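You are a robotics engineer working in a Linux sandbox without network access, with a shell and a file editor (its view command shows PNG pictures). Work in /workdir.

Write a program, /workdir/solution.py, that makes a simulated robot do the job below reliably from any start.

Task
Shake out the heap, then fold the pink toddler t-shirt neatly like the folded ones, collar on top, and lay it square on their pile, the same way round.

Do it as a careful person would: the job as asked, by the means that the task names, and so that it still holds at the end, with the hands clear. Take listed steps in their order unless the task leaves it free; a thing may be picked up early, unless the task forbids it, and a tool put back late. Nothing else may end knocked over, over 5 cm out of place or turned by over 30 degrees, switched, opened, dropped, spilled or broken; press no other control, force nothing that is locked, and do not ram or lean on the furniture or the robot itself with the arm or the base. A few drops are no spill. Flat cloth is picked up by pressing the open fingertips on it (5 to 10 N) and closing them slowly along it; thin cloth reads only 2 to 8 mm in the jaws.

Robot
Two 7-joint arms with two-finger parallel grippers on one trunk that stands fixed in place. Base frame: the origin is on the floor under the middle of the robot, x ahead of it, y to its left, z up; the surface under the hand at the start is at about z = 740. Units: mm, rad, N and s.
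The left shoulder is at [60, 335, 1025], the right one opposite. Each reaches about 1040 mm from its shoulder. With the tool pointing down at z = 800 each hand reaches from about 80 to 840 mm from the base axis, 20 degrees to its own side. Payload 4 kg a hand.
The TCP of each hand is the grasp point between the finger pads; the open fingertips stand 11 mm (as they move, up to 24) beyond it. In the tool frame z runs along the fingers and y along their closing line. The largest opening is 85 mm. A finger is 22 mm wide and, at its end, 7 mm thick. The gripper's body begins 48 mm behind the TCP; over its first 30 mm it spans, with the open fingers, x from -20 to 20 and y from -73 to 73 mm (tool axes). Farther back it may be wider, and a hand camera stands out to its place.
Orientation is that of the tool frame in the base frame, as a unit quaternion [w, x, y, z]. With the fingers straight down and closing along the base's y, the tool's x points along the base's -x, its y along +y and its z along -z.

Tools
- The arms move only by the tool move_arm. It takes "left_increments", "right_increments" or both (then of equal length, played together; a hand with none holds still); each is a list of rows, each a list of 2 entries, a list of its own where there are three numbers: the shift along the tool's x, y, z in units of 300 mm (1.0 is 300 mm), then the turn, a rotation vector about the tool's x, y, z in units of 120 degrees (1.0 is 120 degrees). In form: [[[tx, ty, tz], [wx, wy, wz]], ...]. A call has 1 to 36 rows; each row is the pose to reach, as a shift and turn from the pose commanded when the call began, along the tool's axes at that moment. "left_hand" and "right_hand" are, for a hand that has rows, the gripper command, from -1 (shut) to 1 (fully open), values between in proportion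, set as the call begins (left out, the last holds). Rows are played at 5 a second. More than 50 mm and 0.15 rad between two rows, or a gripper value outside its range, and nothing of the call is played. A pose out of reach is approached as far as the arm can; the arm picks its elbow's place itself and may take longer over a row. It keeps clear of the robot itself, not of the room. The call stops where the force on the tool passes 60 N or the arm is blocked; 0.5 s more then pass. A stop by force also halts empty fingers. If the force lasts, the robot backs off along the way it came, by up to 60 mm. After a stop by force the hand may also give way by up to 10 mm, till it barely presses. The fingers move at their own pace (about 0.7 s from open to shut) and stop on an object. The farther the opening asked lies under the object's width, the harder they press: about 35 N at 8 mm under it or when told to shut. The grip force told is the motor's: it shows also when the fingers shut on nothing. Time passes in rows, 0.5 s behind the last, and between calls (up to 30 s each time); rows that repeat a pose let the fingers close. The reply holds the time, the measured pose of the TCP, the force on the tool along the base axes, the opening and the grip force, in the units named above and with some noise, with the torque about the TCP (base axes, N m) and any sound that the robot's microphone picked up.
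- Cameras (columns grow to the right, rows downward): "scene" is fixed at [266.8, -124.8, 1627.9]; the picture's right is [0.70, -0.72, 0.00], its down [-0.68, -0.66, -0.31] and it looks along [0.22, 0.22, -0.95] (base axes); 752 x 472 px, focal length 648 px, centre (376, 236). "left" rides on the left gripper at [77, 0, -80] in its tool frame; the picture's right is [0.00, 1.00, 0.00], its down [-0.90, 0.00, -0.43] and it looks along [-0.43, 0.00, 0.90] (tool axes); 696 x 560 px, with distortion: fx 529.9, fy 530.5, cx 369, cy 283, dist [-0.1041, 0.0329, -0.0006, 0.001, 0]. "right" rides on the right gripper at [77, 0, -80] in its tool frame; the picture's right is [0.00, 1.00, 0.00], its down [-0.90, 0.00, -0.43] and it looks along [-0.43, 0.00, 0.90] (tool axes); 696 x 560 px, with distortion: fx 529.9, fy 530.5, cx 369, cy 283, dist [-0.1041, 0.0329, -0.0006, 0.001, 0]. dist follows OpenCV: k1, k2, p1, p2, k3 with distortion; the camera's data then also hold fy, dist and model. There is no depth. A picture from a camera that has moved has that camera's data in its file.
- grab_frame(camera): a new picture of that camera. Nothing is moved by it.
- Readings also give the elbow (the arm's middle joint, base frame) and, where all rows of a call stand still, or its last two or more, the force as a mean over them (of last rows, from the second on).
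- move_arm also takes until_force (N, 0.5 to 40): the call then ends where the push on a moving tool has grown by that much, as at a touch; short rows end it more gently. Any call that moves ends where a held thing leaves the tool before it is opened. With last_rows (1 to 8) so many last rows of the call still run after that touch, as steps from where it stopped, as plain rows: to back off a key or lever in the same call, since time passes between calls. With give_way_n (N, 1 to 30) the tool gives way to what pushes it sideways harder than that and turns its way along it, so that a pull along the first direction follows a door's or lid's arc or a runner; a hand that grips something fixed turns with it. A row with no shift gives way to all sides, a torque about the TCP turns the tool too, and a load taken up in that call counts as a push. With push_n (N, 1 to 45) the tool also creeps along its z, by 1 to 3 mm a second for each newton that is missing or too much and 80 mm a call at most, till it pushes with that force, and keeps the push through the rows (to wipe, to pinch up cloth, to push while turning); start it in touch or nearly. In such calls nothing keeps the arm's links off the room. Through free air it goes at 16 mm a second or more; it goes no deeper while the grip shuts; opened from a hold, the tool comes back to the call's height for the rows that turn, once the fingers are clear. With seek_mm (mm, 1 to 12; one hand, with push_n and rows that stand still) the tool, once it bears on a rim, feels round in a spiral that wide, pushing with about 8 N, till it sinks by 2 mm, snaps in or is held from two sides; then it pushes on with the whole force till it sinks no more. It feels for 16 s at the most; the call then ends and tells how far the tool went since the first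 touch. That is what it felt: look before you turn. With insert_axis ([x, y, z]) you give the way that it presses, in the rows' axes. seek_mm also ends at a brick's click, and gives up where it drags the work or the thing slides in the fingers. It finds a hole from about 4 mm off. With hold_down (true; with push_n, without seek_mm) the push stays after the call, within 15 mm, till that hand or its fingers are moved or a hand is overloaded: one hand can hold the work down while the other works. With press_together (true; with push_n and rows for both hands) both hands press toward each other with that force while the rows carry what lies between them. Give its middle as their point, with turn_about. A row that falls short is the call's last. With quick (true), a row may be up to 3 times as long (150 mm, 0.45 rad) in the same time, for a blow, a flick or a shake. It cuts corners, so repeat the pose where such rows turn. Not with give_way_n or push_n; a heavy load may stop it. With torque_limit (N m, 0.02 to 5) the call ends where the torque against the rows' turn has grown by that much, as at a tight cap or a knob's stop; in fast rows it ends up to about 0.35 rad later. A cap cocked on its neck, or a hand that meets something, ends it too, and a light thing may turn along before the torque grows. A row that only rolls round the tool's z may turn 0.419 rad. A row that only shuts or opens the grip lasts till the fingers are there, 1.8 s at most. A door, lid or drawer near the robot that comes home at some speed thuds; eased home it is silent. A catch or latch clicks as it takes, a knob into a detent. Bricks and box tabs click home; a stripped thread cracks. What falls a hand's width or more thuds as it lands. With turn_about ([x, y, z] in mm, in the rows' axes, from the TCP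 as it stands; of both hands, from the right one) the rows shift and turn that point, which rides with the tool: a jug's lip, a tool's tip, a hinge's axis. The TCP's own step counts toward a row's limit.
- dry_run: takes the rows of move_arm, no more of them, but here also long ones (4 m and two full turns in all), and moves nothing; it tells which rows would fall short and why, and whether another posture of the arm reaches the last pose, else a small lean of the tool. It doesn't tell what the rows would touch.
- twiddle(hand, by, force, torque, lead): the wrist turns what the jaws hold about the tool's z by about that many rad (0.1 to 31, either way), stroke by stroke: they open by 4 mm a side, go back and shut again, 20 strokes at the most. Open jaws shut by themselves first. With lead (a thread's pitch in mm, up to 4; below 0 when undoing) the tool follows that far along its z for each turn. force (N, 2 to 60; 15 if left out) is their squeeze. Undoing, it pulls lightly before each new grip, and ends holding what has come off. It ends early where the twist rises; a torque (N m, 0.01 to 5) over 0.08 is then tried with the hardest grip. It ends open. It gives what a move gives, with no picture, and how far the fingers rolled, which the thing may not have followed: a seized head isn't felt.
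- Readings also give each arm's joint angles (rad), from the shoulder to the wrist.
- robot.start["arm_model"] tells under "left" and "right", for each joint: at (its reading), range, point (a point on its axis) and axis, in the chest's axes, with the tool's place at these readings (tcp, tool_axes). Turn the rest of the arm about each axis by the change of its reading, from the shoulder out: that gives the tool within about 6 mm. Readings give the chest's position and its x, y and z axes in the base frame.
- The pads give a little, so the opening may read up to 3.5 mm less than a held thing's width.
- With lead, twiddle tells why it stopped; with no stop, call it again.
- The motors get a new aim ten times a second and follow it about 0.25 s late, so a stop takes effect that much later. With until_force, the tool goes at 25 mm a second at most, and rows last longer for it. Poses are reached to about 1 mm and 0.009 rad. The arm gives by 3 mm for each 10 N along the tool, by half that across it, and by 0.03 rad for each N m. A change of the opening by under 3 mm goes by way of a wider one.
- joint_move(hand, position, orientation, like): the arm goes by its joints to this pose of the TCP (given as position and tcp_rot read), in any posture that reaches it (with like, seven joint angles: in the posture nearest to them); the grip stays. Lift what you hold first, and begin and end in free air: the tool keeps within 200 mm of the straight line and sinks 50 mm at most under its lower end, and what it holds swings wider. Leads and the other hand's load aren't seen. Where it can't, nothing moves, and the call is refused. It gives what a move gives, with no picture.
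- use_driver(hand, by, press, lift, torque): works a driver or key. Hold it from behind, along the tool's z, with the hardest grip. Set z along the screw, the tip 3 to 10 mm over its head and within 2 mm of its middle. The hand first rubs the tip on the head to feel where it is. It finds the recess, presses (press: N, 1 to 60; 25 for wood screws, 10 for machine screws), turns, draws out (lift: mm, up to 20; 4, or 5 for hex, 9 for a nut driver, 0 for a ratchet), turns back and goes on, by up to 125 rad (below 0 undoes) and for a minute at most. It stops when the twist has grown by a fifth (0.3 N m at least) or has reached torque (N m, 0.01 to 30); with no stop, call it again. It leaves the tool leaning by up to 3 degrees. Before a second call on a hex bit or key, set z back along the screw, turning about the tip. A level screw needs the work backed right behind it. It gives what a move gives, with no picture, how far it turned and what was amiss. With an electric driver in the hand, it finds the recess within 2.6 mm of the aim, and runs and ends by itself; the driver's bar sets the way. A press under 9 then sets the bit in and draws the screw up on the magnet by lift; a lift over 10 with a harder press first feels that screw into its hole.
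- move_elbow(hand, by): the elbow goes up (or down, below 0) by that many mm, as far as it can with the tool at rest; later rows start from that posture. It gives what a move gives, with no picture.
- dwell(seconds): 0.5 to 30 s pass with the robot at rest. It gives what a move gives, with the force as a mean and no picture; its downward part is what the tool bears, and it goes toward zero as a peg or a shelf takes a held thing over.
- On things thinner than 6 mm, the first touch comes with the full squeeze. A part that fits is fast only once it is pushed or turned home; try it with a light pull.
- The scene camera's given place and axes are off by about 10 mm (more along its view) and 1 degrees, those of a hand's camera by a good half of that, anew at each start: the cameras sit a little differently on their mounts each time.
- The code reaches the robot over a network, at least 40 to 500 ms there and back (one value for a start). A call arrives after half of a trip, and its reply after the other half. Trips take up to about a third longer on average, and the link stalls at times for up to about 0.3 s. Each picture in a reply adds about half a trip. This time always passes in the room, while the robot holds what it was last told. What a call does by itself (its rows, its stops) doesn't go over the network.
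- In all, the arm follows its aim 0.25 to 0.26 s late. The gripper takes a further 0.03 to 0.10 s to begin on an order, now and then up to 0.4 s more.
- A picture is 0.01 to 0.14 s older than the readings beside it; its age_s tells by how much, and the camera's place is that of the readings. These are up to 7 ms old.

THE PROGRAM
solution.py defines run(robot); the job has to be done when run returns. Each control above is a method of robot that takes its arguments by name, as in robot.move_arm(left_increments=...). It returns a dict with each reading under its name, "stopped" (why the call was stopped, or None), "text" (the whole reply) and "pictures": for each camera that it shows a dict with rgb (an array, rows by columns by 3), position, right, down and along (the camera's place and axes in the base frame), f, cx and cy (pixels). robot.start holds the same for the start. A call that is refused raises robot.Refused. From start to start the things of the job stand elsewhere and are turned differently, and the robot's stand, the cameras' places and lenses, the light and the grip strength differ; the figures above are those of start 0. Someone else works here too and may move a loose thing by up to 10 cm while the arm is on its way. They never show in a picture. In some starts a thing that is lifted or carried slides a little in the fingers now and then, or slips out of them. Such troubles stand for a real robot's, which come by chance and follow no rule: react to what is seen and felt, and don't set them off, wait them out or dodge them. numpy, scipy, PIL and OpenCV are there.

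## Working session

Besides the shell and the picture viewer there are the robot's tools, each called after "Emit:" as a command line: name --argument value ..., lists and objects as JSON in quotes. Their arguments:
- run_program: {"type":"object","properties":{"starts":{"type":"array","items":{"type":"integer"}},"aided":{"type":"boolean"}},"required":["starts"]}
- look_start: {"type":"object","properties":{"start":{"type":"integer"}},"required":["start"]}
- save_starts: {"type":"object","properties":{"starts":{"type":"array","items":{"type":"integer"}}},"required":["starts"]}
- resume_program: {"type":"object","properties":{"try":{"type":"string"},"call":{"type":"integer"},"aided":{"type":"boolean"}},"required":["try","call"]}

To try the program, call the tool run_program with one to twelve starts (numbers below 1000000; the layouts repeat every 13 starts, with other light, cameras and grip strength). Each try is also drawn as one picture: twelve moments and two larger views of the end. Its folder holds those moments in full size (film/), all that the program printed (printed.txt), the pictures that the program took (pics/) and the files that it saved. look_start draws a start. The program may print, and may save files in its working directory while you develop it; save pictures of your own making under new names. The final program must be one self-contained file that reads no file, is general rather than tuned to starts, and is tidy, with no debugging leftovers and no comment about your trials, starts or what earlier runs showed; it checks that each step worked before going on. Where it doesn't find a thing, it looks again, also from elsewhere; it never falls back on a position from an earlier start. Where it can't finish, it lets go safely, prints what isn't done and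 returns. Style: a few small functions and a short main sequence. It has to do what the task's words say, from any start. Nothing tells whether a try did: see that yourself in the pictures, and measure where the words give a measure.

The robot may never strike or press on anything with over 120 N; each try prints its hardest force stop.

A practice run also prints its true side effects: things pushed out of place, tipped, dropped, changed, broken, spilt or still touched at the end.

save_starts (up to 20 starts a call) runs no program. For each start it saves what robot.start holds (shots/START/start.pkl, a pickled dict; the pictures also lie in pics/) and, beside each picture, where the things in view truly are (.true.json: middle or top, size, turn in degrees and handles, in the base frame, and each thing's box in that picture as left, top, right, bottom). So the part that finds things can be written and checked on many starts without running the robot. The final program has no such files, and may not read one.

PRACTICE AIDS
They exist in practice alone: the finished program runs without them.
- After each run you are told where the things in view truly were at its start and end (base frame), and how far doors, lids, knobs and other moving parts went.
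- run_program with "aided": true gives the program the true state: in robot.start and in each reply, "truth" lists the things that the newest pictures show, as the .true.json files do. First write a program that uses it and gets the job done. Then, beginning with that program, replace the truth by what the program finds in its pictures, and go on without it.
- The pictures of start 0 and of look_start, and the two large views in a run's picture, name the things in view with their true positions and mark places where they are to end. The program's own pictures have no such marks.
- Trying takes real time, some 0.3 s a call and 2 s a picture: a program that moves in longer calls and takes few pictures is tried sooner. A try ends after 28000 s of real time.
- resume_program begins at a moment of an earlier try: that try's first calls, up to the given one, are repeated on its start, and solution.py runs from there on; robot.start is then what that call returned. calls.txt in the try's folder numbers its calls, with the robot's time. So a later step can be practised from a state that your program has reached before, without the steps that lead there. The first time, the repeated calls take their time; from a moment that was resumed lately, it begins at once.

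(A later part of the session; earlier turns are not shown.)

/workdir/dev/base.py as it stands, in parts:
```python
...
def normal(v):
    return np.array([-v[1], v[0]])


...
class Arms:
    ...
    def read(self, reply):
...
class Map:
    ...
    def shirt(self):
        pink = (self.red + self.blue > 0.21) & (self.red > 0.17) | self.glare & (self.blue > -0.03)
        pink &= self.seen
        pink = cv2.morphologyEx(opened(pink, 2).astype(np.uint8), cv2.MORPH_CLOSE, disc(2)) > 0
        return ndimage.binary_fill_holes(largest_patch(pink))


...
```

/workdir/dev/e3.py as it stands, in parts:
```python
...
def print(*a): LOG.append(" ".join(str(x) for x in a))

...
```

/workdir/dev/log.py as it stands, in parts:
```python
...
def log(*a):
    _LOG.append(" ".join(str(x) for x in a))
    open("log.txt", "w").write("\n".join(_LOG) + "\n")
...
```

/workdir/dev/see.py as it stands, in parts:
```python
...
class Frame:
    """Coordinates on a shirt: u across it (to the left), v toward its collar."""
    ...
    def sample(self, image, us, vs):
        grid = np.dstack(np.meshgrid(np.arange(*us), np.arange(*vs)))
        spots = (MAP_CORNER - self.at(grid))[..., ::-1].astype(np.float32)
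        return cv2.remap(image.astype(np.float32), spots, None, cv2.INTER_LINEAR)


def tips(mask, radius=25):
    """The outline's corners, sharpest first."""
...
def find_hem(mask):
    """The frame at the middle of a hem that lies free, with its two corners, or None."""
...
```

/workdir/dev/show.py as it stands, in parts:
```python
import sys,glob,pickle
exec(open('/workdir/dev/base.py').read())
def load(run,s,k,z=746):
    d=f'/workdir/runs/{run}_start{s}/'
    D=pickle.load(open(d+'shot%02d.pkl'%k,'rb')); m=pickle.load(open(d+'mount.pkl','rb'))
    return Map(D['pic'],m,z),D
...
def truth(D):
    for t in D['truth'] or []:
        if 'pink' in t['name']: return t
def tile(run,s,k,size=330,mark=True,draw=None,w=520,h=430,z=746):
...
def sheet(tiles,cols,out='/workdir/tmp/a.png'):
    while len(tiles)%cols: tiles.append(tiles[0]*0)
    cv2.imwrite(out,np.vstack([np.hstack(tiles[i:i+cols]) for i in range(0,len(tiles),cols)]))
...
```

Emit:
run_program --starts '[0,1,2,3,4,5,6,7,8,9,10,11]' --aided true

```text
start 0: the program ran to its end; ended at 276 s after 133 calls; force stops 0; side effects: none; picture: runs/008_start0/film.png
truly, at the start (base frame, mm): pink toddler t-shirt middle [502.0, -29.0, 759.0], its own corners (two of the hem, then the upper outer ends) [[484.0, -30.0, 741.0], [522.0, 65.0, 749.0], [499.0, 11.0, 750.0], [483.0, -128.0, 741.0]], the middle of its top edge [607.0, 26.0, 742.0], 32% lying open; folded toddler t-shirt middle [628.0, 321.0, 776.0], turned -103.0 degrees; folded toddler t-shirt middle [637.0, 315.0, 756.0], turned -106.0 degrees; shirt board middle [635.0, 325.0, 743.0], turned -104.0 degrees
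truly, at the end (base frame, mm): pink toddler t-shirt middle [616.0, 324.0, 801.0], its own corners (two of the hem, then the upper outer ends) [[653.0, 290.0, 800.0], [675.0, 250.0, 788.0], [577.0, 324.0, 795.0], [721.0, 401.0, 758.0]], the middle of its top edge [684.0, 323.0, 793.0], 28% lying open; folded toddler t-shirt middle [628.0, 321.0, 776.0], turned -103.0 degrees; folded toddler t-shirt middle [637.0, 315.0, 756.0], turned -106.0 degrees; shirt board middle [635.0, 325.0, 743.0], turned -104.0 degrees

start 1: the program ran to its end; ended at 278 s after 162 calls; force stops 0; side effects: tee is still touched; picture: runs/008_start1/film.png
truly, at the start (base frame, mm): pink toddler t-shirt middle [514.0, -7.0, 761.0], its own corners (two of the hem, then the upper outer ends) [[596.0, -28.0, 743.0], [587.0, 50.0, 743.0], [515.0, 74.0, 741.0], [511.0, -87.0, 741.0]], the middle of its top edge [487.0, 37.0, 741.0], 25% lying open; folded toddler t-shirt middle [625.0, 374.0, 776.0], turned -65.0 degrees
truly, at the end (base frame, mm): pink toddler t-shirt middle [564.0, -130.0, 744.0], its own corners (two of the hem, then the upper outer ends) [[437.0, -308.0, 755.0], [681.0, -300.0, 753.0], [701.0, -24.0, 742.0], [389.0, -71.0, 741.0]], the middle of its top edge [566.0, 29.0, 742.0], 93% lying open

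start 2: the program ran to its end; ended at 293 s after 137 calls; force stops 0; side effects: none; picture: runs/008_start2/film.png
truly, at the start (base frame, mm): pink toddler t-shirt middle [527.0, -32.0, 761.0], its own corners (two of the hem, then the upper outer ends) [[443.0, -15.0, 743.0], [456.0, -92.0, 743.0], [529.0, -113.0, 741.0], [527.0, 48.0, 741.0]], the middle of its top edge [555.0, -76.0, 741.0], 25% lying open; folded toddler t-shirt middle [627.0, 361.0, 776.0], turned -57.0 degrees; folded toddler t-shirt middle [631.0, 369.0, 756.0], turned -60.0 degrees; shirt board middle [629.0, 368.0, 743.0], turned -59.0 degrees
truly, at the end (base frame, mm): pink toddler t-shirt middle [629.0, 367.0, 800.0], its own corners (two of the hem, then the upper outer ends) [[695.0, 420.0, 788.0], [684.0, 361.0, 788.0], [726.0, 376.0, 790.0], [632.0, 490.0, 746.0]], the middle of its top edge [660.0, 392.0, 788.0], 32% lying open; folded toddler t-shirt middle [627.0, 361.0, 776.0], turned -57.0 degrees; folded toddler t-shirt middle [631.0, 369.0, 756.0], turned -60.0 degrees; shirt board middle [629.0, 368.0, 743.0], turned -59.0 degrees

start 3: the program ran to its end; ended at 268 s after 137 calls; force stops 0; side effects: none; picture: runs/008_start3/film.png
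truly, at the start (base frame, mm): pink toddler t-shirt middle [500.0, -21.0, 759.0], its own corners (two of the hem, then the upper outer ends) [[483.0, -15.0, 741.0], [554.0, 57.0, 749.0], [513.0, 17.0, 750.0], [445.0, -105.0, 741.0]], the middle of its top edge [618.0, -11.0, 742.0], 32% lying open; folded toddler t-shirt middle [537.0, 327.0, 776.0], turned -62.0 degrees; folded toddler t-shirt middle [541.0, 337.0, 756.0], turned -64.0 degrees; shirt board middle [539.0, 334.0, 743.0], turned -63.0 degrees
truly, at the end (base frame, mm): pink toddler t-shirt middle [580.0, 312.0, 793.0], its own corners (two of the hem, then the upper outer ends) [[432.0, 371.0, 775.0], [543.0, 342.0, 825.0], [586.0, 277.0, 796.0], [607.0, 271.0, 805.0]], the middle of its top edge [655.0, 244.0, 742.0], 35% lying open; folded toddler t-shirt middle [537.0, 327.0, 776.0], turned -62.0 degrees; folded toddler t-shirt middle [541.0, 337.0, 756.0], turned -64.0 degrees; shirt board middle [539.0, 334.0, 743.0], turned -63.0 degrees

start 4: the program ran to its end; ended at 272 s after 136 calls; force stops 0; side effects: none; picture: runs/008_start4/film.png
truly, at the start (base frame, mm): pink toddler t-shirt middle [518.0, -34.0, 761.0], its own corners (two of the hem, then the upper outer ends) [[461.0, 29.0, 743.0], [426.0, -41.0, 743.0], [472.0, -101.0, 741.0], [565.0, 31.0, 741.0]], the middle of its top edge [516.0, -86.0, 741.0], 25% lying open; folded toddler t-shirt middle [651.0, 356.0, 776.0], turned -103.0 degrees; folded toddler t-shirt middle [659.0, 350.0, 756.0], turned -105.0 degrees; shirt board middle [657.0, 360.0, 743.0], turned -104.0 degrees
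truly, at the end (base frame, mm): pink toddler t-shirt middle [642.0, 365.0, 801.0], its own corners (two of the hem, then the upper outer ends) [[706.0, 447.0, 776.0], [700.0, 318.0, 795.0], [732.0, 263.0, 770.0], [663.0, 403.0, 810.0]], the middle of its top edge [703.0, 382.0, 793.0], 32% lying open; folded toddler t-shirt middle [651.0, 356.0, 776.0], turned -103.0 degrees; folded toddler t-shirt middle [659.0, 350.0, 756.0], turned -105.0 degrees; shirt board middle [657.0, 360.0, 743.0], turned -104.0 degrees

start 5: the program ran to its end; ended at 368 s after 181 calls; force stops 4, the hardest at 76 N; side effects: none; picture: runs/008_start5/film.png
truly, at the start (base frame, mm): pink toddler t-shirt middle [530.0, -29.0, 761.0], its own corners (two of the hem, then the upper outer ends) [[445.0, -37.0, 743.0], [479.0, -107.0, 743.0], [555.0, -107.0, 741.0], [507.0, 47.0, 741.0]], the middle of its top edge [570.0, -63.0, 741.0], 24% lying open; folded toddler t-shirt middle [552.0, 305.0, 776.0], turned -70.0 degrees; folded toddler t-shirt middle [559.0, 317.0, 756.0], turned -72.0 degrees; shirt board middle [555.0, 311.0, 743.0], turned -71.0 degrees
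truly, at the end (base frame, mm): pink toddler t-shirt middle [527.0, 303.0, 801.0], its own corners (two of the hem, then the upper outer ends) [[609.0, 253.0, 793.0], [567.0, 315.0, 792.0], [559.0, 287.0, 826.0], [576.0, 210.0, 765.0]], the middle of its top edge [600.0, 382.0, 811.0], 27% lying open; folded toddler t-shirt middle [552.0, 304.0, 776.0], turned -70.0 degrees; folded toddler t-shirt middle [558.0, 317.0, 756.0], turned -72.0 degrees; shirt board middle [555.0, 311.0, 743.0], turned -71.0 degrees

start 6: the program ran to its end; ended at 97 s after 46 calls; force stops 0; side effects: none; picture: runs/008_start6/film.png
truly, at the start (base frame, mm): pink toddler t-shirt middle [528.0, -38.0, 759.0], its own corners (two of the hem, then the upper outer ends) [[528.0, -57.0, 741.0], [436.0, -12.0, 749.0], [488.0, -38.0, 750.0], [625.0, -64.0, 741.0]], the middle of its top edge [480.0, 70.0, 742.0], 32% lying open; folded toddler t-shirt middle [660.0, 306.0, 776.0], turned -70.0 degrees; folded toddler t-shirt middle [666.0, 318.0, 756.0], turned -73.0 degrees; shirt board middle [663.0, 313.0, 743.0], turned -71.0 degrees
truly, at the end (base frame, mm): pink toddler t-shirt middle [507.0, -85.0, 746.0], its own corners (two of the hem, then the upper outer ends) [[637.0, -232.0, 742.0], [671.0, 19.0, 742.0], [436.0, 121.0, 754.0], [469.0, -268.0, 744.0]], the middle of its top edge [502.0, -63.0, 746.0], 72% lying open
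Traceback (most recent call last):
  File "solution.py", line 699, in run
    _run(Spy(robot))
    ~~~~^^^^^^^^^^^^
  File "solution.py", line 631, in run
    hang_by_shoulders(arms, mask, hem[0], front)
    ~~~~~~~~~~~~~~~~~^^^^^^^^^^^^^^^^^^^^^^^^^^^
  File "solution.py", line 547, in hang_by_shoulders
    spots[hand] = frame.at([u, reach_of(uv, 1, 1, u, 3) - 8])
                               ~~~~~~~~^^^^^^^^^^^^^^^^
  File "solution.py", line 332, in reach_of
    raise Trouble("the cloth is not where it should be")
<run_path>.Trouble: the cloth is not where it should be

start 7: the program ran to its end; ended at 283 s after 147 calls; force stops 0; side effects: none; picture: runs/008_start7/film.png
truly, at the start (base frame, mm): pink toddler t-shirt middle [533.0, -14.0, 761.0], its own corners (two of the hem, then the upper outer ends) [[507.0, -95.0, 743.0], [584.0, -91.0, 743.0], [614.0, -21.0, 741.0], [453.0, -5.0, 741.0]], the middle of its top edge [579.0, 9.0, 741.0], 24% lying open; folded toddler t-shirt middle [598.0, 450.0, 776.0], turned -61.0 degrees; folded toddler t-shirt middle [602.0, 460.0, 756.0], turned -63.0 degrees; shirt board middle [600.0, 457.0, 743.0], turned -62.0 degrees
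truly, at the end (base frame, mm): pink toddler t-shirt middle [569.0, 456.0, 803.0], its own corners (two of the hem, then the upper outer ends) [[659.0, 437.0, 788.0], [526.0, 461.0, 787.0], [622.0, 443.0, 829.0], [618.0, 418.0, 835.0]], the middle of its top edge [645.0, 504.0, 789.0], 25% lying open; folded toddler t-shirt middle [593.0, 447.0, 776.0], turned -60.0 degrees; folded toddler t-shirt middle [597.0, 457.0, 756.0], turned -63.0 degrees; shirt board middle [600.0, 457.0, 743.0], turned -62.0 degrees

start 8: the program ran to its end; ended at 245 s after 122 calls; force stops 0; side effects: none; picture: runs/008_start8/film.png
truly, at the start (base frame, mm): pink toddler t-shirt middle [540.0, -17.0, 759.0], its own corners (two of the hem, then the upper outer ends) [[558.0, -22.0, 741.0], [491.0, -99.0, 749.0], [529.0, -56.0, 750.0], [590.0, 70.0, 741.0]], the middle of its top edge [423.0, -35.0, 742.0], 32% lying open; folded toddler t-shirt middle [522.0, 421.0, 776.0], turned -86.0 degrees; folded toddler t-shirt middle [532.0, 427.0, 756.0], turned -89.0 degrees
truly, at the end (base frame, mm): pink toddler t-shirt middle [488.0, 413.0, 801.0], its own corners (two of the hem, then the upper outer ends) [[574.0, 484.0, 801.0], [581.0, 333.0, 800.0], [476.0, 447.0, 795.0], [495.0, 382.0, 799.0]], the middle of its top edge [578.0, 410.0, 796.0], 28% lying open; folded toddler t-shirt middle [522.0, 421.0, 776.0], turned -86.0 degrees; folded toddler t-shirt middle [532.0, 427.0, 756.0], turned -89.0 degrees; shirt board middle [527.0, 427.0, 743.0], turned -87.0 degrees

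start 9: the program ran to its end; ended at 383 s after 188 calls; force stops 0; side effects: none; picture: runs/008_start9/film.png
truly, at the start (base frame, mm): pink toddler t-shirt middle [506.0, -22.0, 761.0], its own corners (two of the hem, then the upper outer ends) [[552.0, 50.0, 743.0], [476.0, 66.0, 743.0], [430.0, 5.0, 741.0], [581.0, -51.0, 741.0]], the middle of its top edge [455.0, -33.0, 741.0], 25% lying open; folded toddler t-shirt middle [524.0, 349.0, 776.0], turned -69.0 degrees; folded toddler t-shirt middle [531.0, 361.0, 756.0], turned -71.0 degrees; shirt board middle [528.0, 356.0, 743.0], turned -70.0 degrees
truly, at the end (base frame, mm): pink toddler t-shirt middle [519.0, 353.0, 800.0], its own corners (two of the hem, then the upper outer ends) [[543.0, 451.0, 769.0], [600.0, 326.0, 788.0], [635.0, 370.0, 768.0], [504.0, 316.0, 793.0]], the middle of its top edge [604.0, 380.0, 788.0], 32% lying open; folded toddler t-shirt middle [524.0, 349.0, 776.0], turned -69.0 degrees; folded toddler t-shirt middle [531.0, 361.0, 756.0], turned -71.0 degrees; shirt board middle [528.0, 356.0, 743.0], turned -70.0 degrees

start 10: the program ran to its end; ended at 318 s after 149 calls; force stops 0; side effects: none; picture: runs/008_start10/film.png
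truly, at the start (base frame, mm): pink toddler t-shirt middle [500.0, -22.0, 759.0], its own corners (two of the hem, then the upper outer ends) [[483.0, -16.0, 741.0], [552.0, 59.0, 749.0], [512.0, 17.0, 750.0], [447.0, -108.0, 741.0]], the middle of its top edge [618.0, -8.0, 742.0], 32% lying open; folded toddler t-shirt middle [544.0, 453.0, 776.0], turned -84.0 degrees; folded toddler t-shirt middle [554.0, 460.0, 756.0], turned -86.0 degrees; shirt board middle [549.0, 458.0, 743.0], turned -85.0 degrees
truly, at the end (base frame, mm): pink toddler t-shirt middle [504.0, 456.0, 800.0], its own corners (two of the hem, then the upper outer ends) [[550.0, 539.0, 755.0], [580.0, 406.0, 793.0], [484.0, 504.0, 792.0], [522.0, 466.0, 799.0]], the middle of its top edge [575.0, 442.0, 794.0], 28% lying open; folded toddler t-shirt middle [544.0, 453.0, 776.0], turned -84.0 degrees; folded toddler t-shirt middle [554.0, 460.0, 756.0], turned -86.0 degrees; shirt board middle [549.0, 458.0, 743.0], turned -85.0 degrees

start 11: the program ran to its end; ended at 337 s after 149 calls; force stops 0; side effects: none; picture: runs/008_start11/film.png
truly, at the start (base frame, mm): pink toddler t-shirt middle [510.0, -29.0, 761.0], its own corners (two of the hem, then the upper outer ends) [[507.0, 56.0, 743.0], [435.0, 25.0, 743.0], [431.0, -51.0, 741.0], [588.0, -11.0, 741.0]], the middle of its top edge [474.0, -67.0, 741.0], 25% lying open; folded toddler t-shirt middle [570.0, 342.0, 776.0], turned -63.0 degrees; folded toddler t-shirt middle [575.0, 353.0, 756.0], turned -66.0 degrees; shirt board middle [572.0, 349.0, 743.0], turned -64.0 degrees
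truly, at the end (base frame, mm): pink toddler t-shirt middle [560.0, 339.0, 802.0], its own corners (two of the hem, then the upper outer ends) [[637.0, 377.0, 788.0], [657.0, 291.0, 792.0], [565.0, 350.0, 817.0], [580.0, 350.0, 812.0]], the middle of its top edge [635.0, 390.0, 809.0], 28% lying open; folded toddler t-shirt middle [570.0, 342.0, 776.0], turned -63.0 degrees; folded toddler t-shirt middle [575.0, 353.0, 756.0], turned -66.0 degrees; shirt board middle [572.0, 349.0, 743.0], turned -64.0 degrees
```

```bash
cd /workdir; cat > dev/rep.py <<'E'
import sys; sys.path.insert(0,'/workdir/dev')
from show import *
import re,os
def shots(run,s): return sorted(int(f[-6:-4]) for f in glob.glob(f'/workdir/runs/{run}_start{s}/shot*'))
def starts(run): return sorted(int(d.split('start')[-1]) for d in glob.glob(f'/workdir/runs/{run}_start*'))
def events(run):
    for s in starts(run):
        L=open(f'/workdir/runs/{run}_start{s}/log.txt').read().split('\n')
        for l in L:
            if ('stopped' in l and 'as much as was asked' not in l) or 'short' in l or 'Trouble' in l or 'MISSED' in l or 'thud' in l: print(s,re.sub(r' r=\d+','',l)[:230])
def left_shots(run,s): return [k for k in shots(run,s) if 'fy' in pickle.load(open(f'/workdir/runs/{run}_start{s}/shot%02d.pkl'%k,'rb'))['pic'] ]
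E
cat > tmp/p.py <<'E'
import sys; sys.path.insert(0,'dev')
from rep import *
events('008')
T=[]
for s in (0,2,3,4,5,7,8,9,10,11):
    K=shots('008',s); n=K[-1]
    T+=[tile('008',s,k,230,w=470,h=440) for k in (n-7,n-6)]+[tile('008',s,k,230,w=400,h=374) for k in (n-5,n-4)]+[tile('008',s,n-3,230,w=300,h=281,mark=False),tile('008',s,n,230,w=300,h=281,z=795,mark=False)]
T=[cv2.resize(t,(230,215)) for t in T]
sheet(T[:30],6,'tmp/a.png'); sheet(T[30:],6,'tmp/b.png')
E
python3 tmp/p.py
```

```text
1 MISSED
1 #149 pinch<hang_by_two t=255.7 | l [447, -291, 880] F[0.5, -0.1, 0.3] w27.9 e3 | r [677, -315, 861] F[-0.2, -0.1, -0.9] w28.0 e-344 left hand out of reach, approached as far as the arm can: row 6 (row 6: the arm would meet the oth
3 MISSED
5 MISSED
5 #70 pinch<hang_by_two t=139.7 | l [464, -116, 868] F[-2.0, 1.5, -0.8] w35.2 e147 | r [449, -146, 868] F[0.6, 0.6, -1.3] w30.0 e-448 left hand out of reach, approached as far as the arm can: row 9 (row 9: the arm would meet the oth
5 #72 pinch<hang_by_two t=142.9 | l [476, -129, 806] F[0.2, 3.0, -4.0] w45.6 e139 | r [459, -142, 822] F[-0.2, -1.3, 2.8] w32.3 e-459 left hand out of reach, approached as far as the arm can: row 4 (row 4: the arm would meet the oth
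5 #77 carry<hang_by_two t=154.1 | l [489, -132, 807] F[3.6, 1.0, 0.9] w44.5 e139 | r [458, -140, 815] F[-4.4, -0.5, -0.4] w25.0 e-466 left hand out of reach, approached as far as the arm can: row 2 (row 2: the arm would meet the oth
5 #78 carry<hang_by_two t=155.8 | l [503, -124, 879] F[1.6, -0.1, 0.9] w20.9 e173 | r [484, -130, 884] F[-4.1, -3.1, 2.5] w23.9 e-404 stopped in row 5 (right hand): the force on the tool passed its limit at 72 N (the readings are fr
5 MISSED
6 MISSED
6     raise Trouble("the cloth is not where it should be")
6 <run_path>.Trouble: the cloth is not where it should be
7 MISSED
```

View /workdir/tmp/a.png

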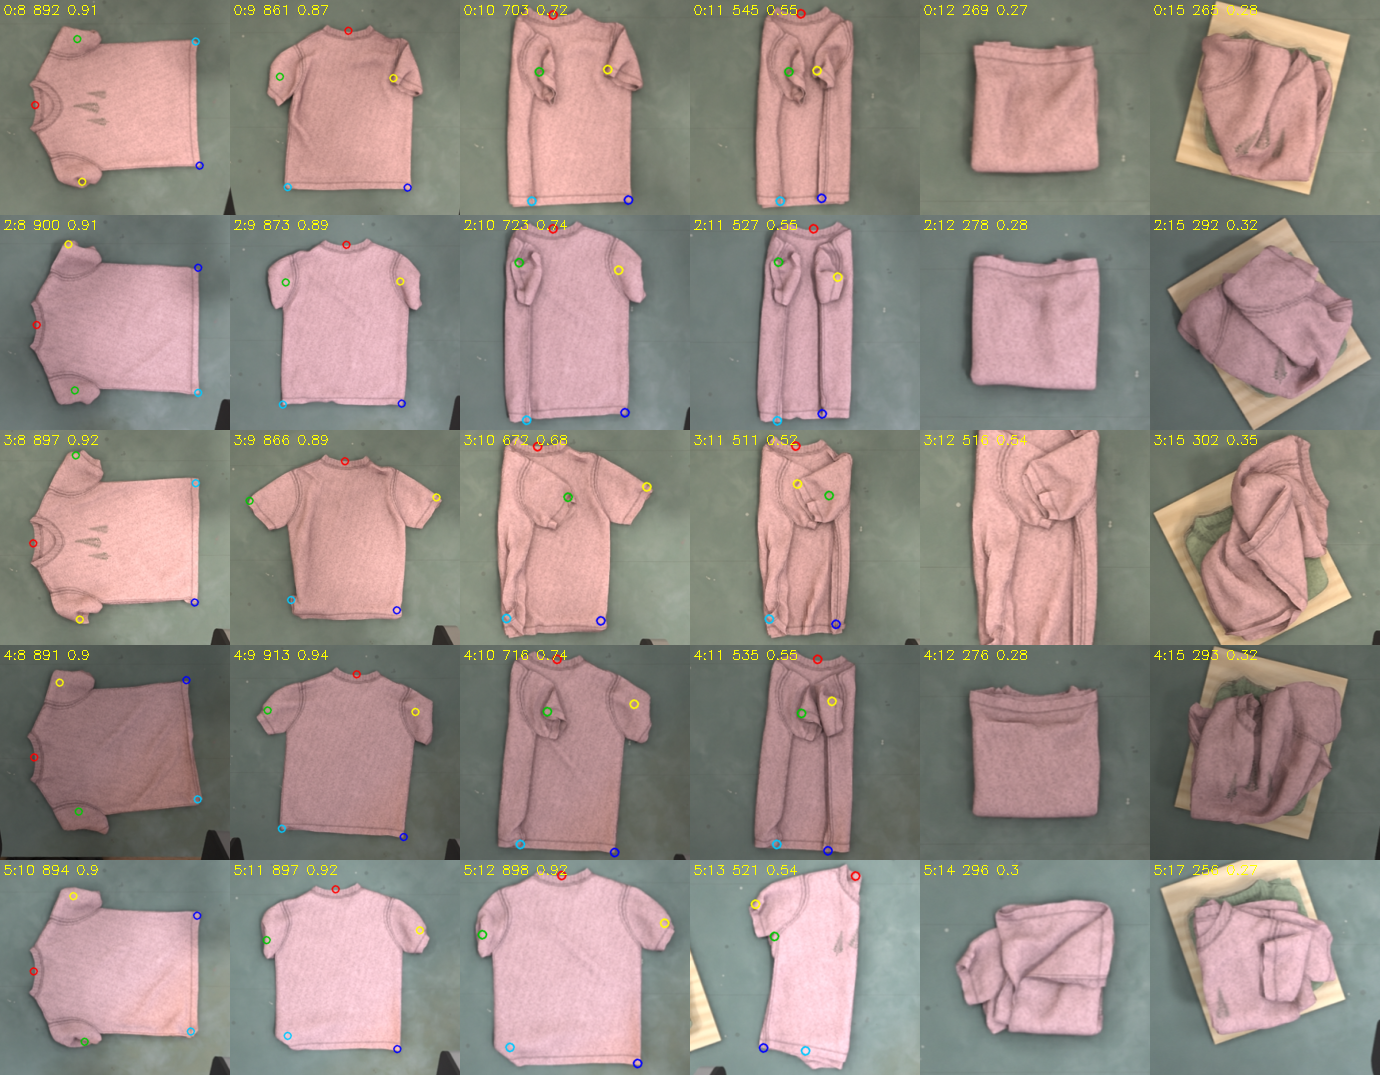

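View /workdir/tmp/b.png

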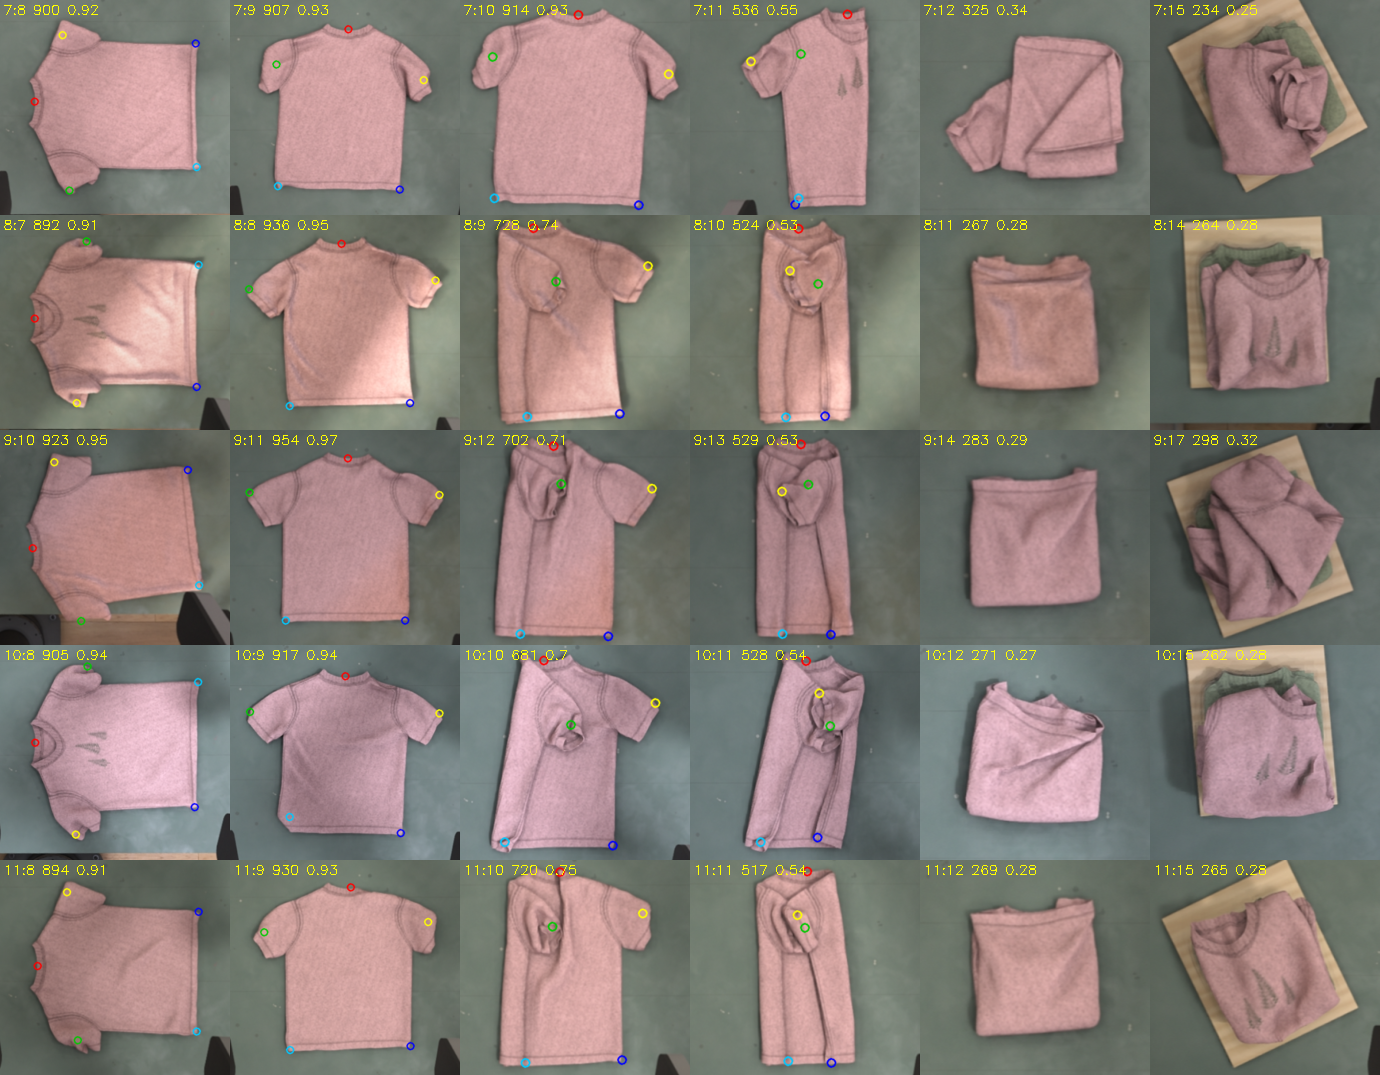

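```bash
cd /workdir && cat > tmp/p.py <<'E'
import sys; sys.path.insert(0,'dev')
from rep import *
T=[]
for s in (0,2,4,8,9,11):
    n=shots('008',s)[-1]
    D=pickle.load(open(f'runs/008_start{s}/shot%02d.pkl'%(n-1),'rb')); t=truth(D)
    im=D['pic']['rgb'][:,:,::-1].copy(); print(s,t and (t['own_corners'],t['neck'],t['box']))
    T.append(cv2.resize(im[:260,150:480],(440,346)))
sheet(T,3)
E
python3 tmp/p.py; for s in 1 3 5 6 7; do echo "-- $s"; grep -B5 MISSED runs/008_start$s/log.txt | grep -v "^--" | grep "^pinch\|w0\.[0-9] " | cut -c1-160; done;  grep -h "^area" runs/008_start1/log.txt
```

```text
-- 1
-- 3
#115 pinch<fold t=225.8 r=1673 | l [428, -47, 770] F[0.7, -1.4, 4.9] w2.5 e91 | r [436, -150, 770] F[0.4, -0.4, 5.3] w0.1 e-229 
-- 5
#131 pinch<fold t=263.2 r=1475 | l [699, 73, 766] F[-0.5, -1.2, 6.6] w3.3 e152 | r [442, 59, 766] F[0.1, 0.1, 5.3] w0.0 e-164 
-- 6
-- 7
area 414.22 hem None front True
area 536.7 hem None front True
area 427.68 hem None front False
area 379.38 hem None front False
area 735.51 hem None front False
area 663.6 hem [[648.0, -190.0], [643.0, 61.0]] front False
area 910.01 hem [[439.0, -323.0], [689.0, -328.0]] front True
area 908.36 hem [[436.0, -312.0], [690.0, -322.0]] front TrueTraceback (most recent call last):
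  File "/workdir/tmp/p.py", line 7, in <module>
    im=D['pic']['rgb'][:,:,::-1].copy(); print(s,t and (t['own_corners'],t['neck'],t['box']))
                                                                                   ~^^^^^^^
KeyError: 'box'
```

View /workdir/tmp/a.png

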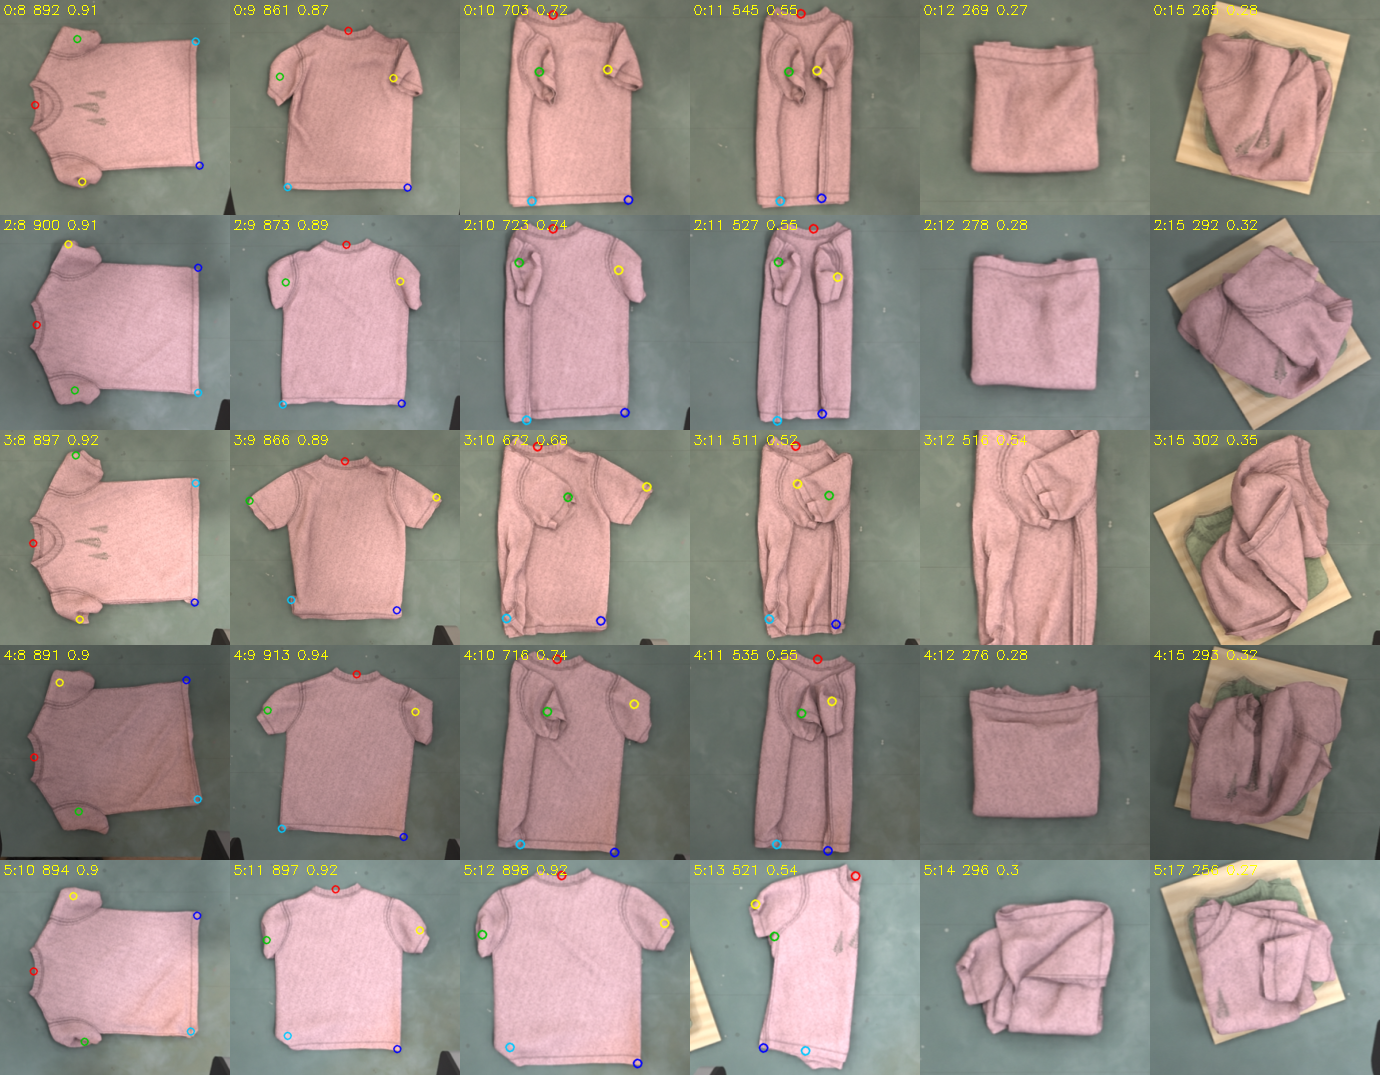

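```bash
cd /workdir && sed -i "s/,t\['box'\]//" tmp/p.py && python3 tmp/p.py; for s in 1 6 7; do echo "-- $s"; grep -B7 MISSED runs/008_start$s/log.txt | grep -v "^--" | grep "^pinch\|pinch<" | tail -2 | cut -c1-160; done; grep -h "pinch<transfer" runs/008_start*/log.txt | grep -v "w[1-9][0-9]\." | cut -c1-90
```

```text
0 ([[716.0, 276.0, 829.0], [715.0, 242.0, 824.0], [747.0, 283.0, 960.0], [745.0, 351.0, 823.0]], [760.0, 303.0, 850.0])
2 ([[725.0, 440.0, 812.0], [713.0, 384.0, 833.0], [777.0, 399.0, 826.0], [694.0, 495.0, 812.0]], [692.0, 407.0, 852.0])
4 ([[767.0, 389.0, 854.0], [735.0, 309.0, 826.0], [805.0, 252.0, 810.0], [778.0, 362.0, 907.0]], [777.0, 350.0, 852.0])
8 ([[622.0, 466.0, 835.0], [642.0, 367.0, 831.0], [643.0, 454.0, 953.0], [639.0, 392.0, 931.0]], [642.0, 413.0, 851.0])
9 ([[622.0, 448.0, 842.0], [617.0, 329.0, 836.0], [683.0, 362.0, 801.0], [640.0, 368.0, 942.0]], [636.0, 387.0, 831.0])
11 ([[644.0, 381.0, 827.0], [688.0, 329.0, 838.0], [691.0, 411.0, 917.0], [685.0, 398.0, 892.0]], [731.0, 428.0, 840.0])
-- 1
#141 pinch<hang_by_two t=242.1 r=1625 | l [662, -9, 766] F[-0.3, 0.2, 4.4] w28.0 e172 | r [485, -6, 768] F[-1.2, -0.1, 5.5] w28.4 e-94 
#142 pinch<hang_by_two t=243.3 r=1637 | l [662, -11, 766] F[-1.5, -1.3, 7.1] w2.0 e171 | r [486, -7, 768] F[-0.5, -1.6, 6.9] w1.4 e-94 
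-- 6
#39 pinch<hang_by_two t=84.7 r=579 | l [659, 7, 766] F[-0.6, 0.8, 5.2] w28.0 e92 | r [636, -210, 766] F[-1.5, -0.6, 3.9] w28.4 e-344 
#40 pinch<hang_by_two t=86.2 r=595 | l [659, 6, 766] F[-2.3, 0.1, 6.6] w2.0 e92 | r [635, -210, 766] F[-1.0, 0.4, 5.5] w1.5 e-343 
-- 7
#97 pinch<fold t=174.6 r=1204 | l [709, 80, 767] F[-0.6, 0.5, 5.0] w19.4 e166 | r [442, 66, 768] F[-0.7, 0.1, 5.0] w20.6 e-171 
#98 pinch<fold t=180.2 r=1261 | l [709, 78, 767] F[-0.4, -1.0, 7.5] w2.9 e163 | r [443, 66, 768] F[0.4, -0.4, 6.3] w1.5 e-168 
#121 pinch<transfer t=247.1 r=1754 
#124 pinch<transfer t=251.4 r=1787 | l [599, -79, 771] F[1.9, -0.6, 6.1] w4.8 e25 
#138 pinch<transfer t=289.5 r=1768 | l [615, -91, 771] F[2.0, -0.3, 6.8] w7.6 e45 
#137 pinch<transfer t=306.8 r=1995 
#140 pinch<transfer t=312.3 r=2047 | l [620, -73, 771] F[-0.1, 0.6, 5.2] w3.2 e36 
#125 pinch<transfer t=266.5 r=1690 
#128 pinch<transfer t=270.9 r=1718 | l [598, -57, 768] F[-0.5, 0.1, 5.6] w3.6 e29 
#125 pinch<transfer t=243.1 r=1722 
#128 pinch<transfer t=247.4 r=1746 | l [434, -99, 766] F[1.5, 1.0, 5.0] w3.3 e-10 
#124 pinch<transfer t=244.2 r=1645 
#127 pinch<transfer t=249.0 r=1686 | l [596, -76, 769] F[1.9, -0.7, 6.6] w3.6 e24 
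#169 pinch<transfer t=341.4 r=1854 
#172 pinch<transfer t=346.0 r=1897 | l [621, 32, 772] F[-0.8, 0.4, 6.5] w6.1 e47 
#134 pinch<transfer t=251.8 r=1742 
#137 pinch<transfer t=260.6 r=1845 | l [615, 51, 772] F[-1.8, -0.2, 5.7] w7.2 e61 
#110 pinch<transfer t=218.5 r=1422 
#113 pinch<transfer t=222.4 r=1474 | l [631, -90, 773] F[2.0, -0.1, 6.1] w5.1 e39 
#175 pinch<transfer t=354.2 r=2115 
#178 pinch<transfer t=359.2 r=2141 | l [616, -86, 771] F[0.4, 0.6, 6.4] w4.6 e33 
```

View /workdir/tmp/a.png

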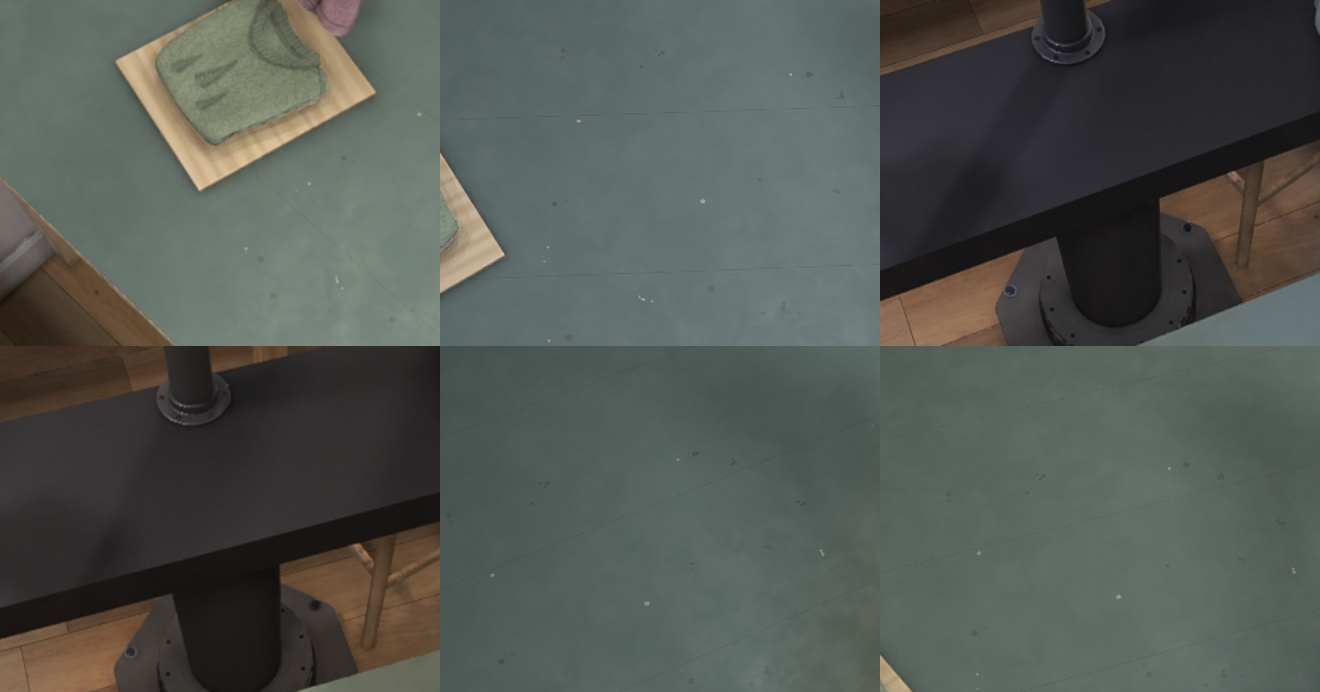

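```bash
cd /workdir && cat > tmp/p.py <<'E'
import sys; sys.path.insert(0,'dev')
from rep import *
T=[]
for s in (1,5,9,11):
    T+=[tile('008',s,k,220,w=520,h=420) for k in range(5,11)]
sheet(T,6)
for s in (0,2,4,8,9,10,11):
    K=shots('008',s); print(s,[truth(load('008',s,k)[1])['top_z'] for k in (K[-1]-6,K[-1]-5,K[-1]-4,K[-1]-3,K[-1])])
E
python3 tmp/p.py; grep -h "^span" runs/008_start{1,5,9}/log.txt | cut -c6-8 | tr '\n' ' '
```

```text
0 [767.0, 775.0, 782.0, 779.0, 838.0]
2 [766.0, 772.0, 772.0, 775.0, 830.0]
4 [763.0, 766.0, 770.0, 774.0, 832.0]
8 [760.0, 766.0, 773.0, 774.0, 836.0]
9 [762.0, 771.0, 774.0, 774.0, 835.0]
10 [759.0, 771.0, 782.0, 784.0, 829.0]
11 [761.0, 766.0, 780.0, 778.0, 829.0]
365 307 356 254 384 235 233 415 364 17. 227 213 373 317 299 394 243 239 
```

View /workdir/tmp/a.png

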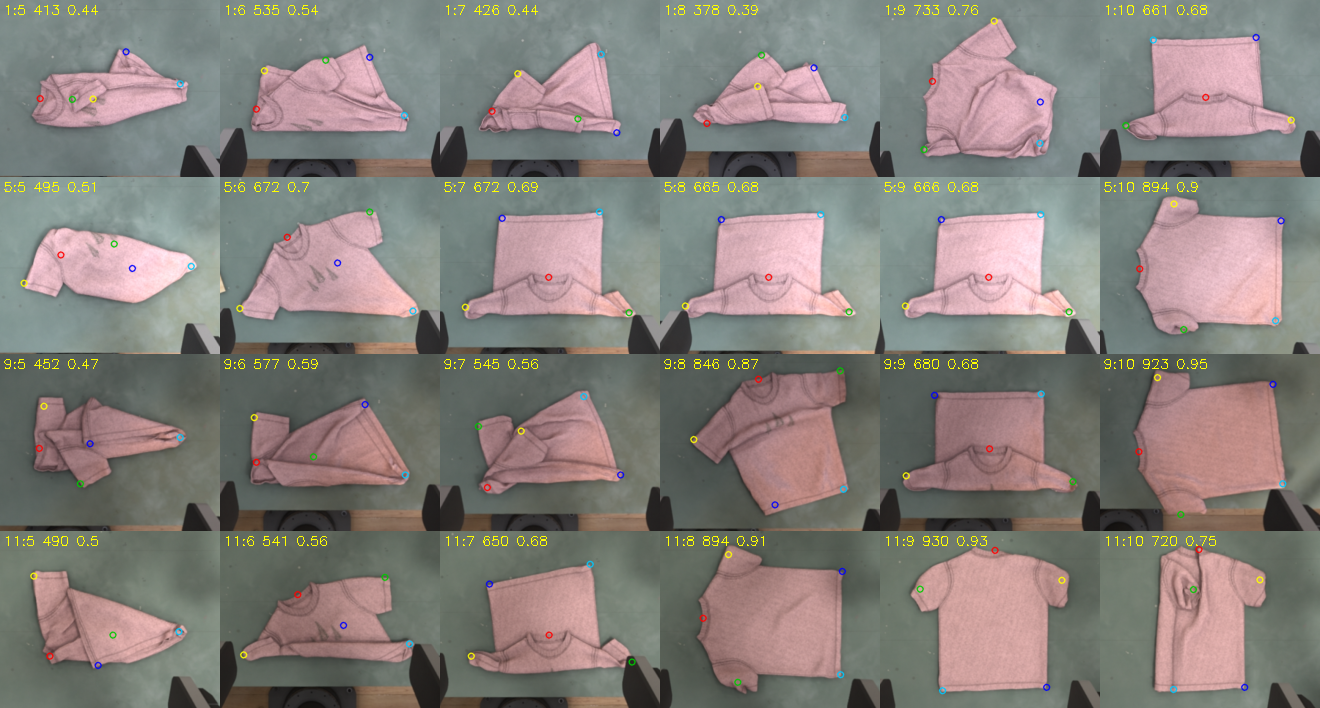

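```bash
cd /workdir && cat > tmp/p.py <<'E'
import sys; sys.path.insert(0,'dev')
from rep import *
exec(open('dev/see.py').read())
from multiprocessing import Pool
def cands(a):
    run,s,k=a
    try: M,D=load(run,s,k)
    except Exception: return []
    t=truth(D); mask=M.shirt()
    if not t or mask.sum()<30000: return []
    depth=cv2.distanceTransform(mask.astype('u1'),cv2.DIST_L2,5)
    out=[]
    for left,right in permutations(tips(mask),2):
        half=np.linalg.norm(left-right)/2
        if not 108<half<140: continue
        fr=Frame((left+right)/2,normal(right-left))
        mis=1-fr.sample(mask,(35-half,half-35),(14,34)).mean()+fr.sample(mask,(-half,half),(-35,-18)).mean()
        if mis>0.1: continue
        box=((30-half,half-30),(-18,45))
        d=fr.sample(depth,*box); g=fr.sample(M.grey,*box)
        prof=np.array([g[np.abs(d-r)<1].mean() for r in range(5,28)])
        dip=max(min(prof[i-5],prof[i+5])-prof[i] for i in range(6,14)); 
        H=np.array(t['own_corners'])[:2,:2]
        e=min(max(np.linalg.norm(H[0]-a),np.linalg.norm(H[1]-b)) for a,b in((left,right),(right,left)))
        out.append((run,s,k,round(e),round(float(mis),2),round(float(dip),3),int(5+6+np.argmax([min(prof[i-5],prof[i+5])-prof[i] for i in range(6,14)])),find_hem(mask) is not None))
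    return out
A=[(r,s,k) for r in('006','007','008') for s in starts(r) for k in shots(r,s) if k>=5]
R=sum(Pool(2).map(cands,A),[])
print('true',len([r for r in R if r[3]<30]),sorted((r[5],r[6]) for r in R if r[3]<30))
print('true new',[r[:3]+r[4:6] for r in R if r[3]<30 and not r[7]])
print('false',sorted(((r[5],)+r[:4] for r in R if r[3]>=30),reverse=True)[:22],len([r for r in R if r[3]>=30]))
E
time python3 tmp/p.py
```

```text
true 78 [(-0.016, 16), (-0.014, 13), (-0.005, 18), (0.003, 16), (0.013, 11), (0.038, 12), (0.043, 15), (0.045, 14), (0.047, 18), (0.053, 16), (0.054, 15), (0.058, 15), (0.065, 16), (0.073, 15), (0.074, 12), (0.074, 15), (0.079, 14), (0.085, 15), (0.09, 15), (0.091, 15), (0.091, 17), (0.092, 12), (0.093, 14), (0.096, 14), (0.097, 15), (0.102, 14), (0.103, 15), (0.104, 15), (0.104, 17), (0.108, 15), (0.109, 14), (0.109, 15), (0.112, 15), (0.112, 15), (0.114, 16), (0.114, 17), (0.115, 14), (0.117, 14), (0.119, 15), (0.119, 16), (0.12, 15), (0.122, 15), (0.123, 15), (0.125, 14), (0.126, 16), (0.126, 16), (0.127, 16), (0.128, 12), (0.128, 16), (0.129, 15), (0.129, 15), (0.129, 18), (0.13, 14), (0.13, 15), (0.132, 16), (0.132, 16), (0.132, 17), (0.133, 15), (0.133, 15), (0.133, 16), (0.135, 15), (0.135, 15), (0.135, 15), (0.135, 16), (0.136, 15), (0.136, 16), (0.137, 15), (0.138, 16), (0.139, 16), (0.141, 15), (0.142, 16), (0.143, 15), (0.147, 16), (0.149, 16), (0.15, 16), (0.154, 17), (0.155, 15), (0.176, 16)]
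true new [('006', 0, 6, 0.0, -0.005), ('006', 1, 5, 0.0, 0.045), ('006', 1, 7, 0.0, 0.097), ('007', 9, 5, 0.0, -0.016), ('008', 5, 12, 0.1, 0.109), ('008', 9, 6, 0.05, 0.065), ('008', 11, 5, 0.09, 0.047)]
false [(0.152, '008', 10, 9, 31), (0.126, '008', 8, 6, 303), (0.109, '007', 6, 7, 43), (0.088, '006', 1, 6, 30), (0.084, '007', 0, 10, 43), (0.077, '008', 7, 9, 344), (0.063, '007', 9, 7, 39), (0.06, '008', 3, 10, 315), (0.059, '007', 1, 8, 255), (0.057, '008', 8, 9, 342), (0.052, '007', 1, 7, 291), (0.051, '008', 10, 6, 337), (0.047, '007', 11, 9, 273), (0.046, '008', 7, 8, 347), (0.045, '008', 4, 8, 343), (0.044, '008', 7, 8, 353), (0.043, '007', 1, 11, 196), (0.042, '008', 5, 10, 339), (0.042, '008', 0, 6, 346), (0.041, '008', 1, 11, 358), (0.041, '007', 8, 6, 293), (0.04, '008', 0, 8, 354)] 129
real	0m41.578s
user	1m12.672s
sys	0m7.230s
```

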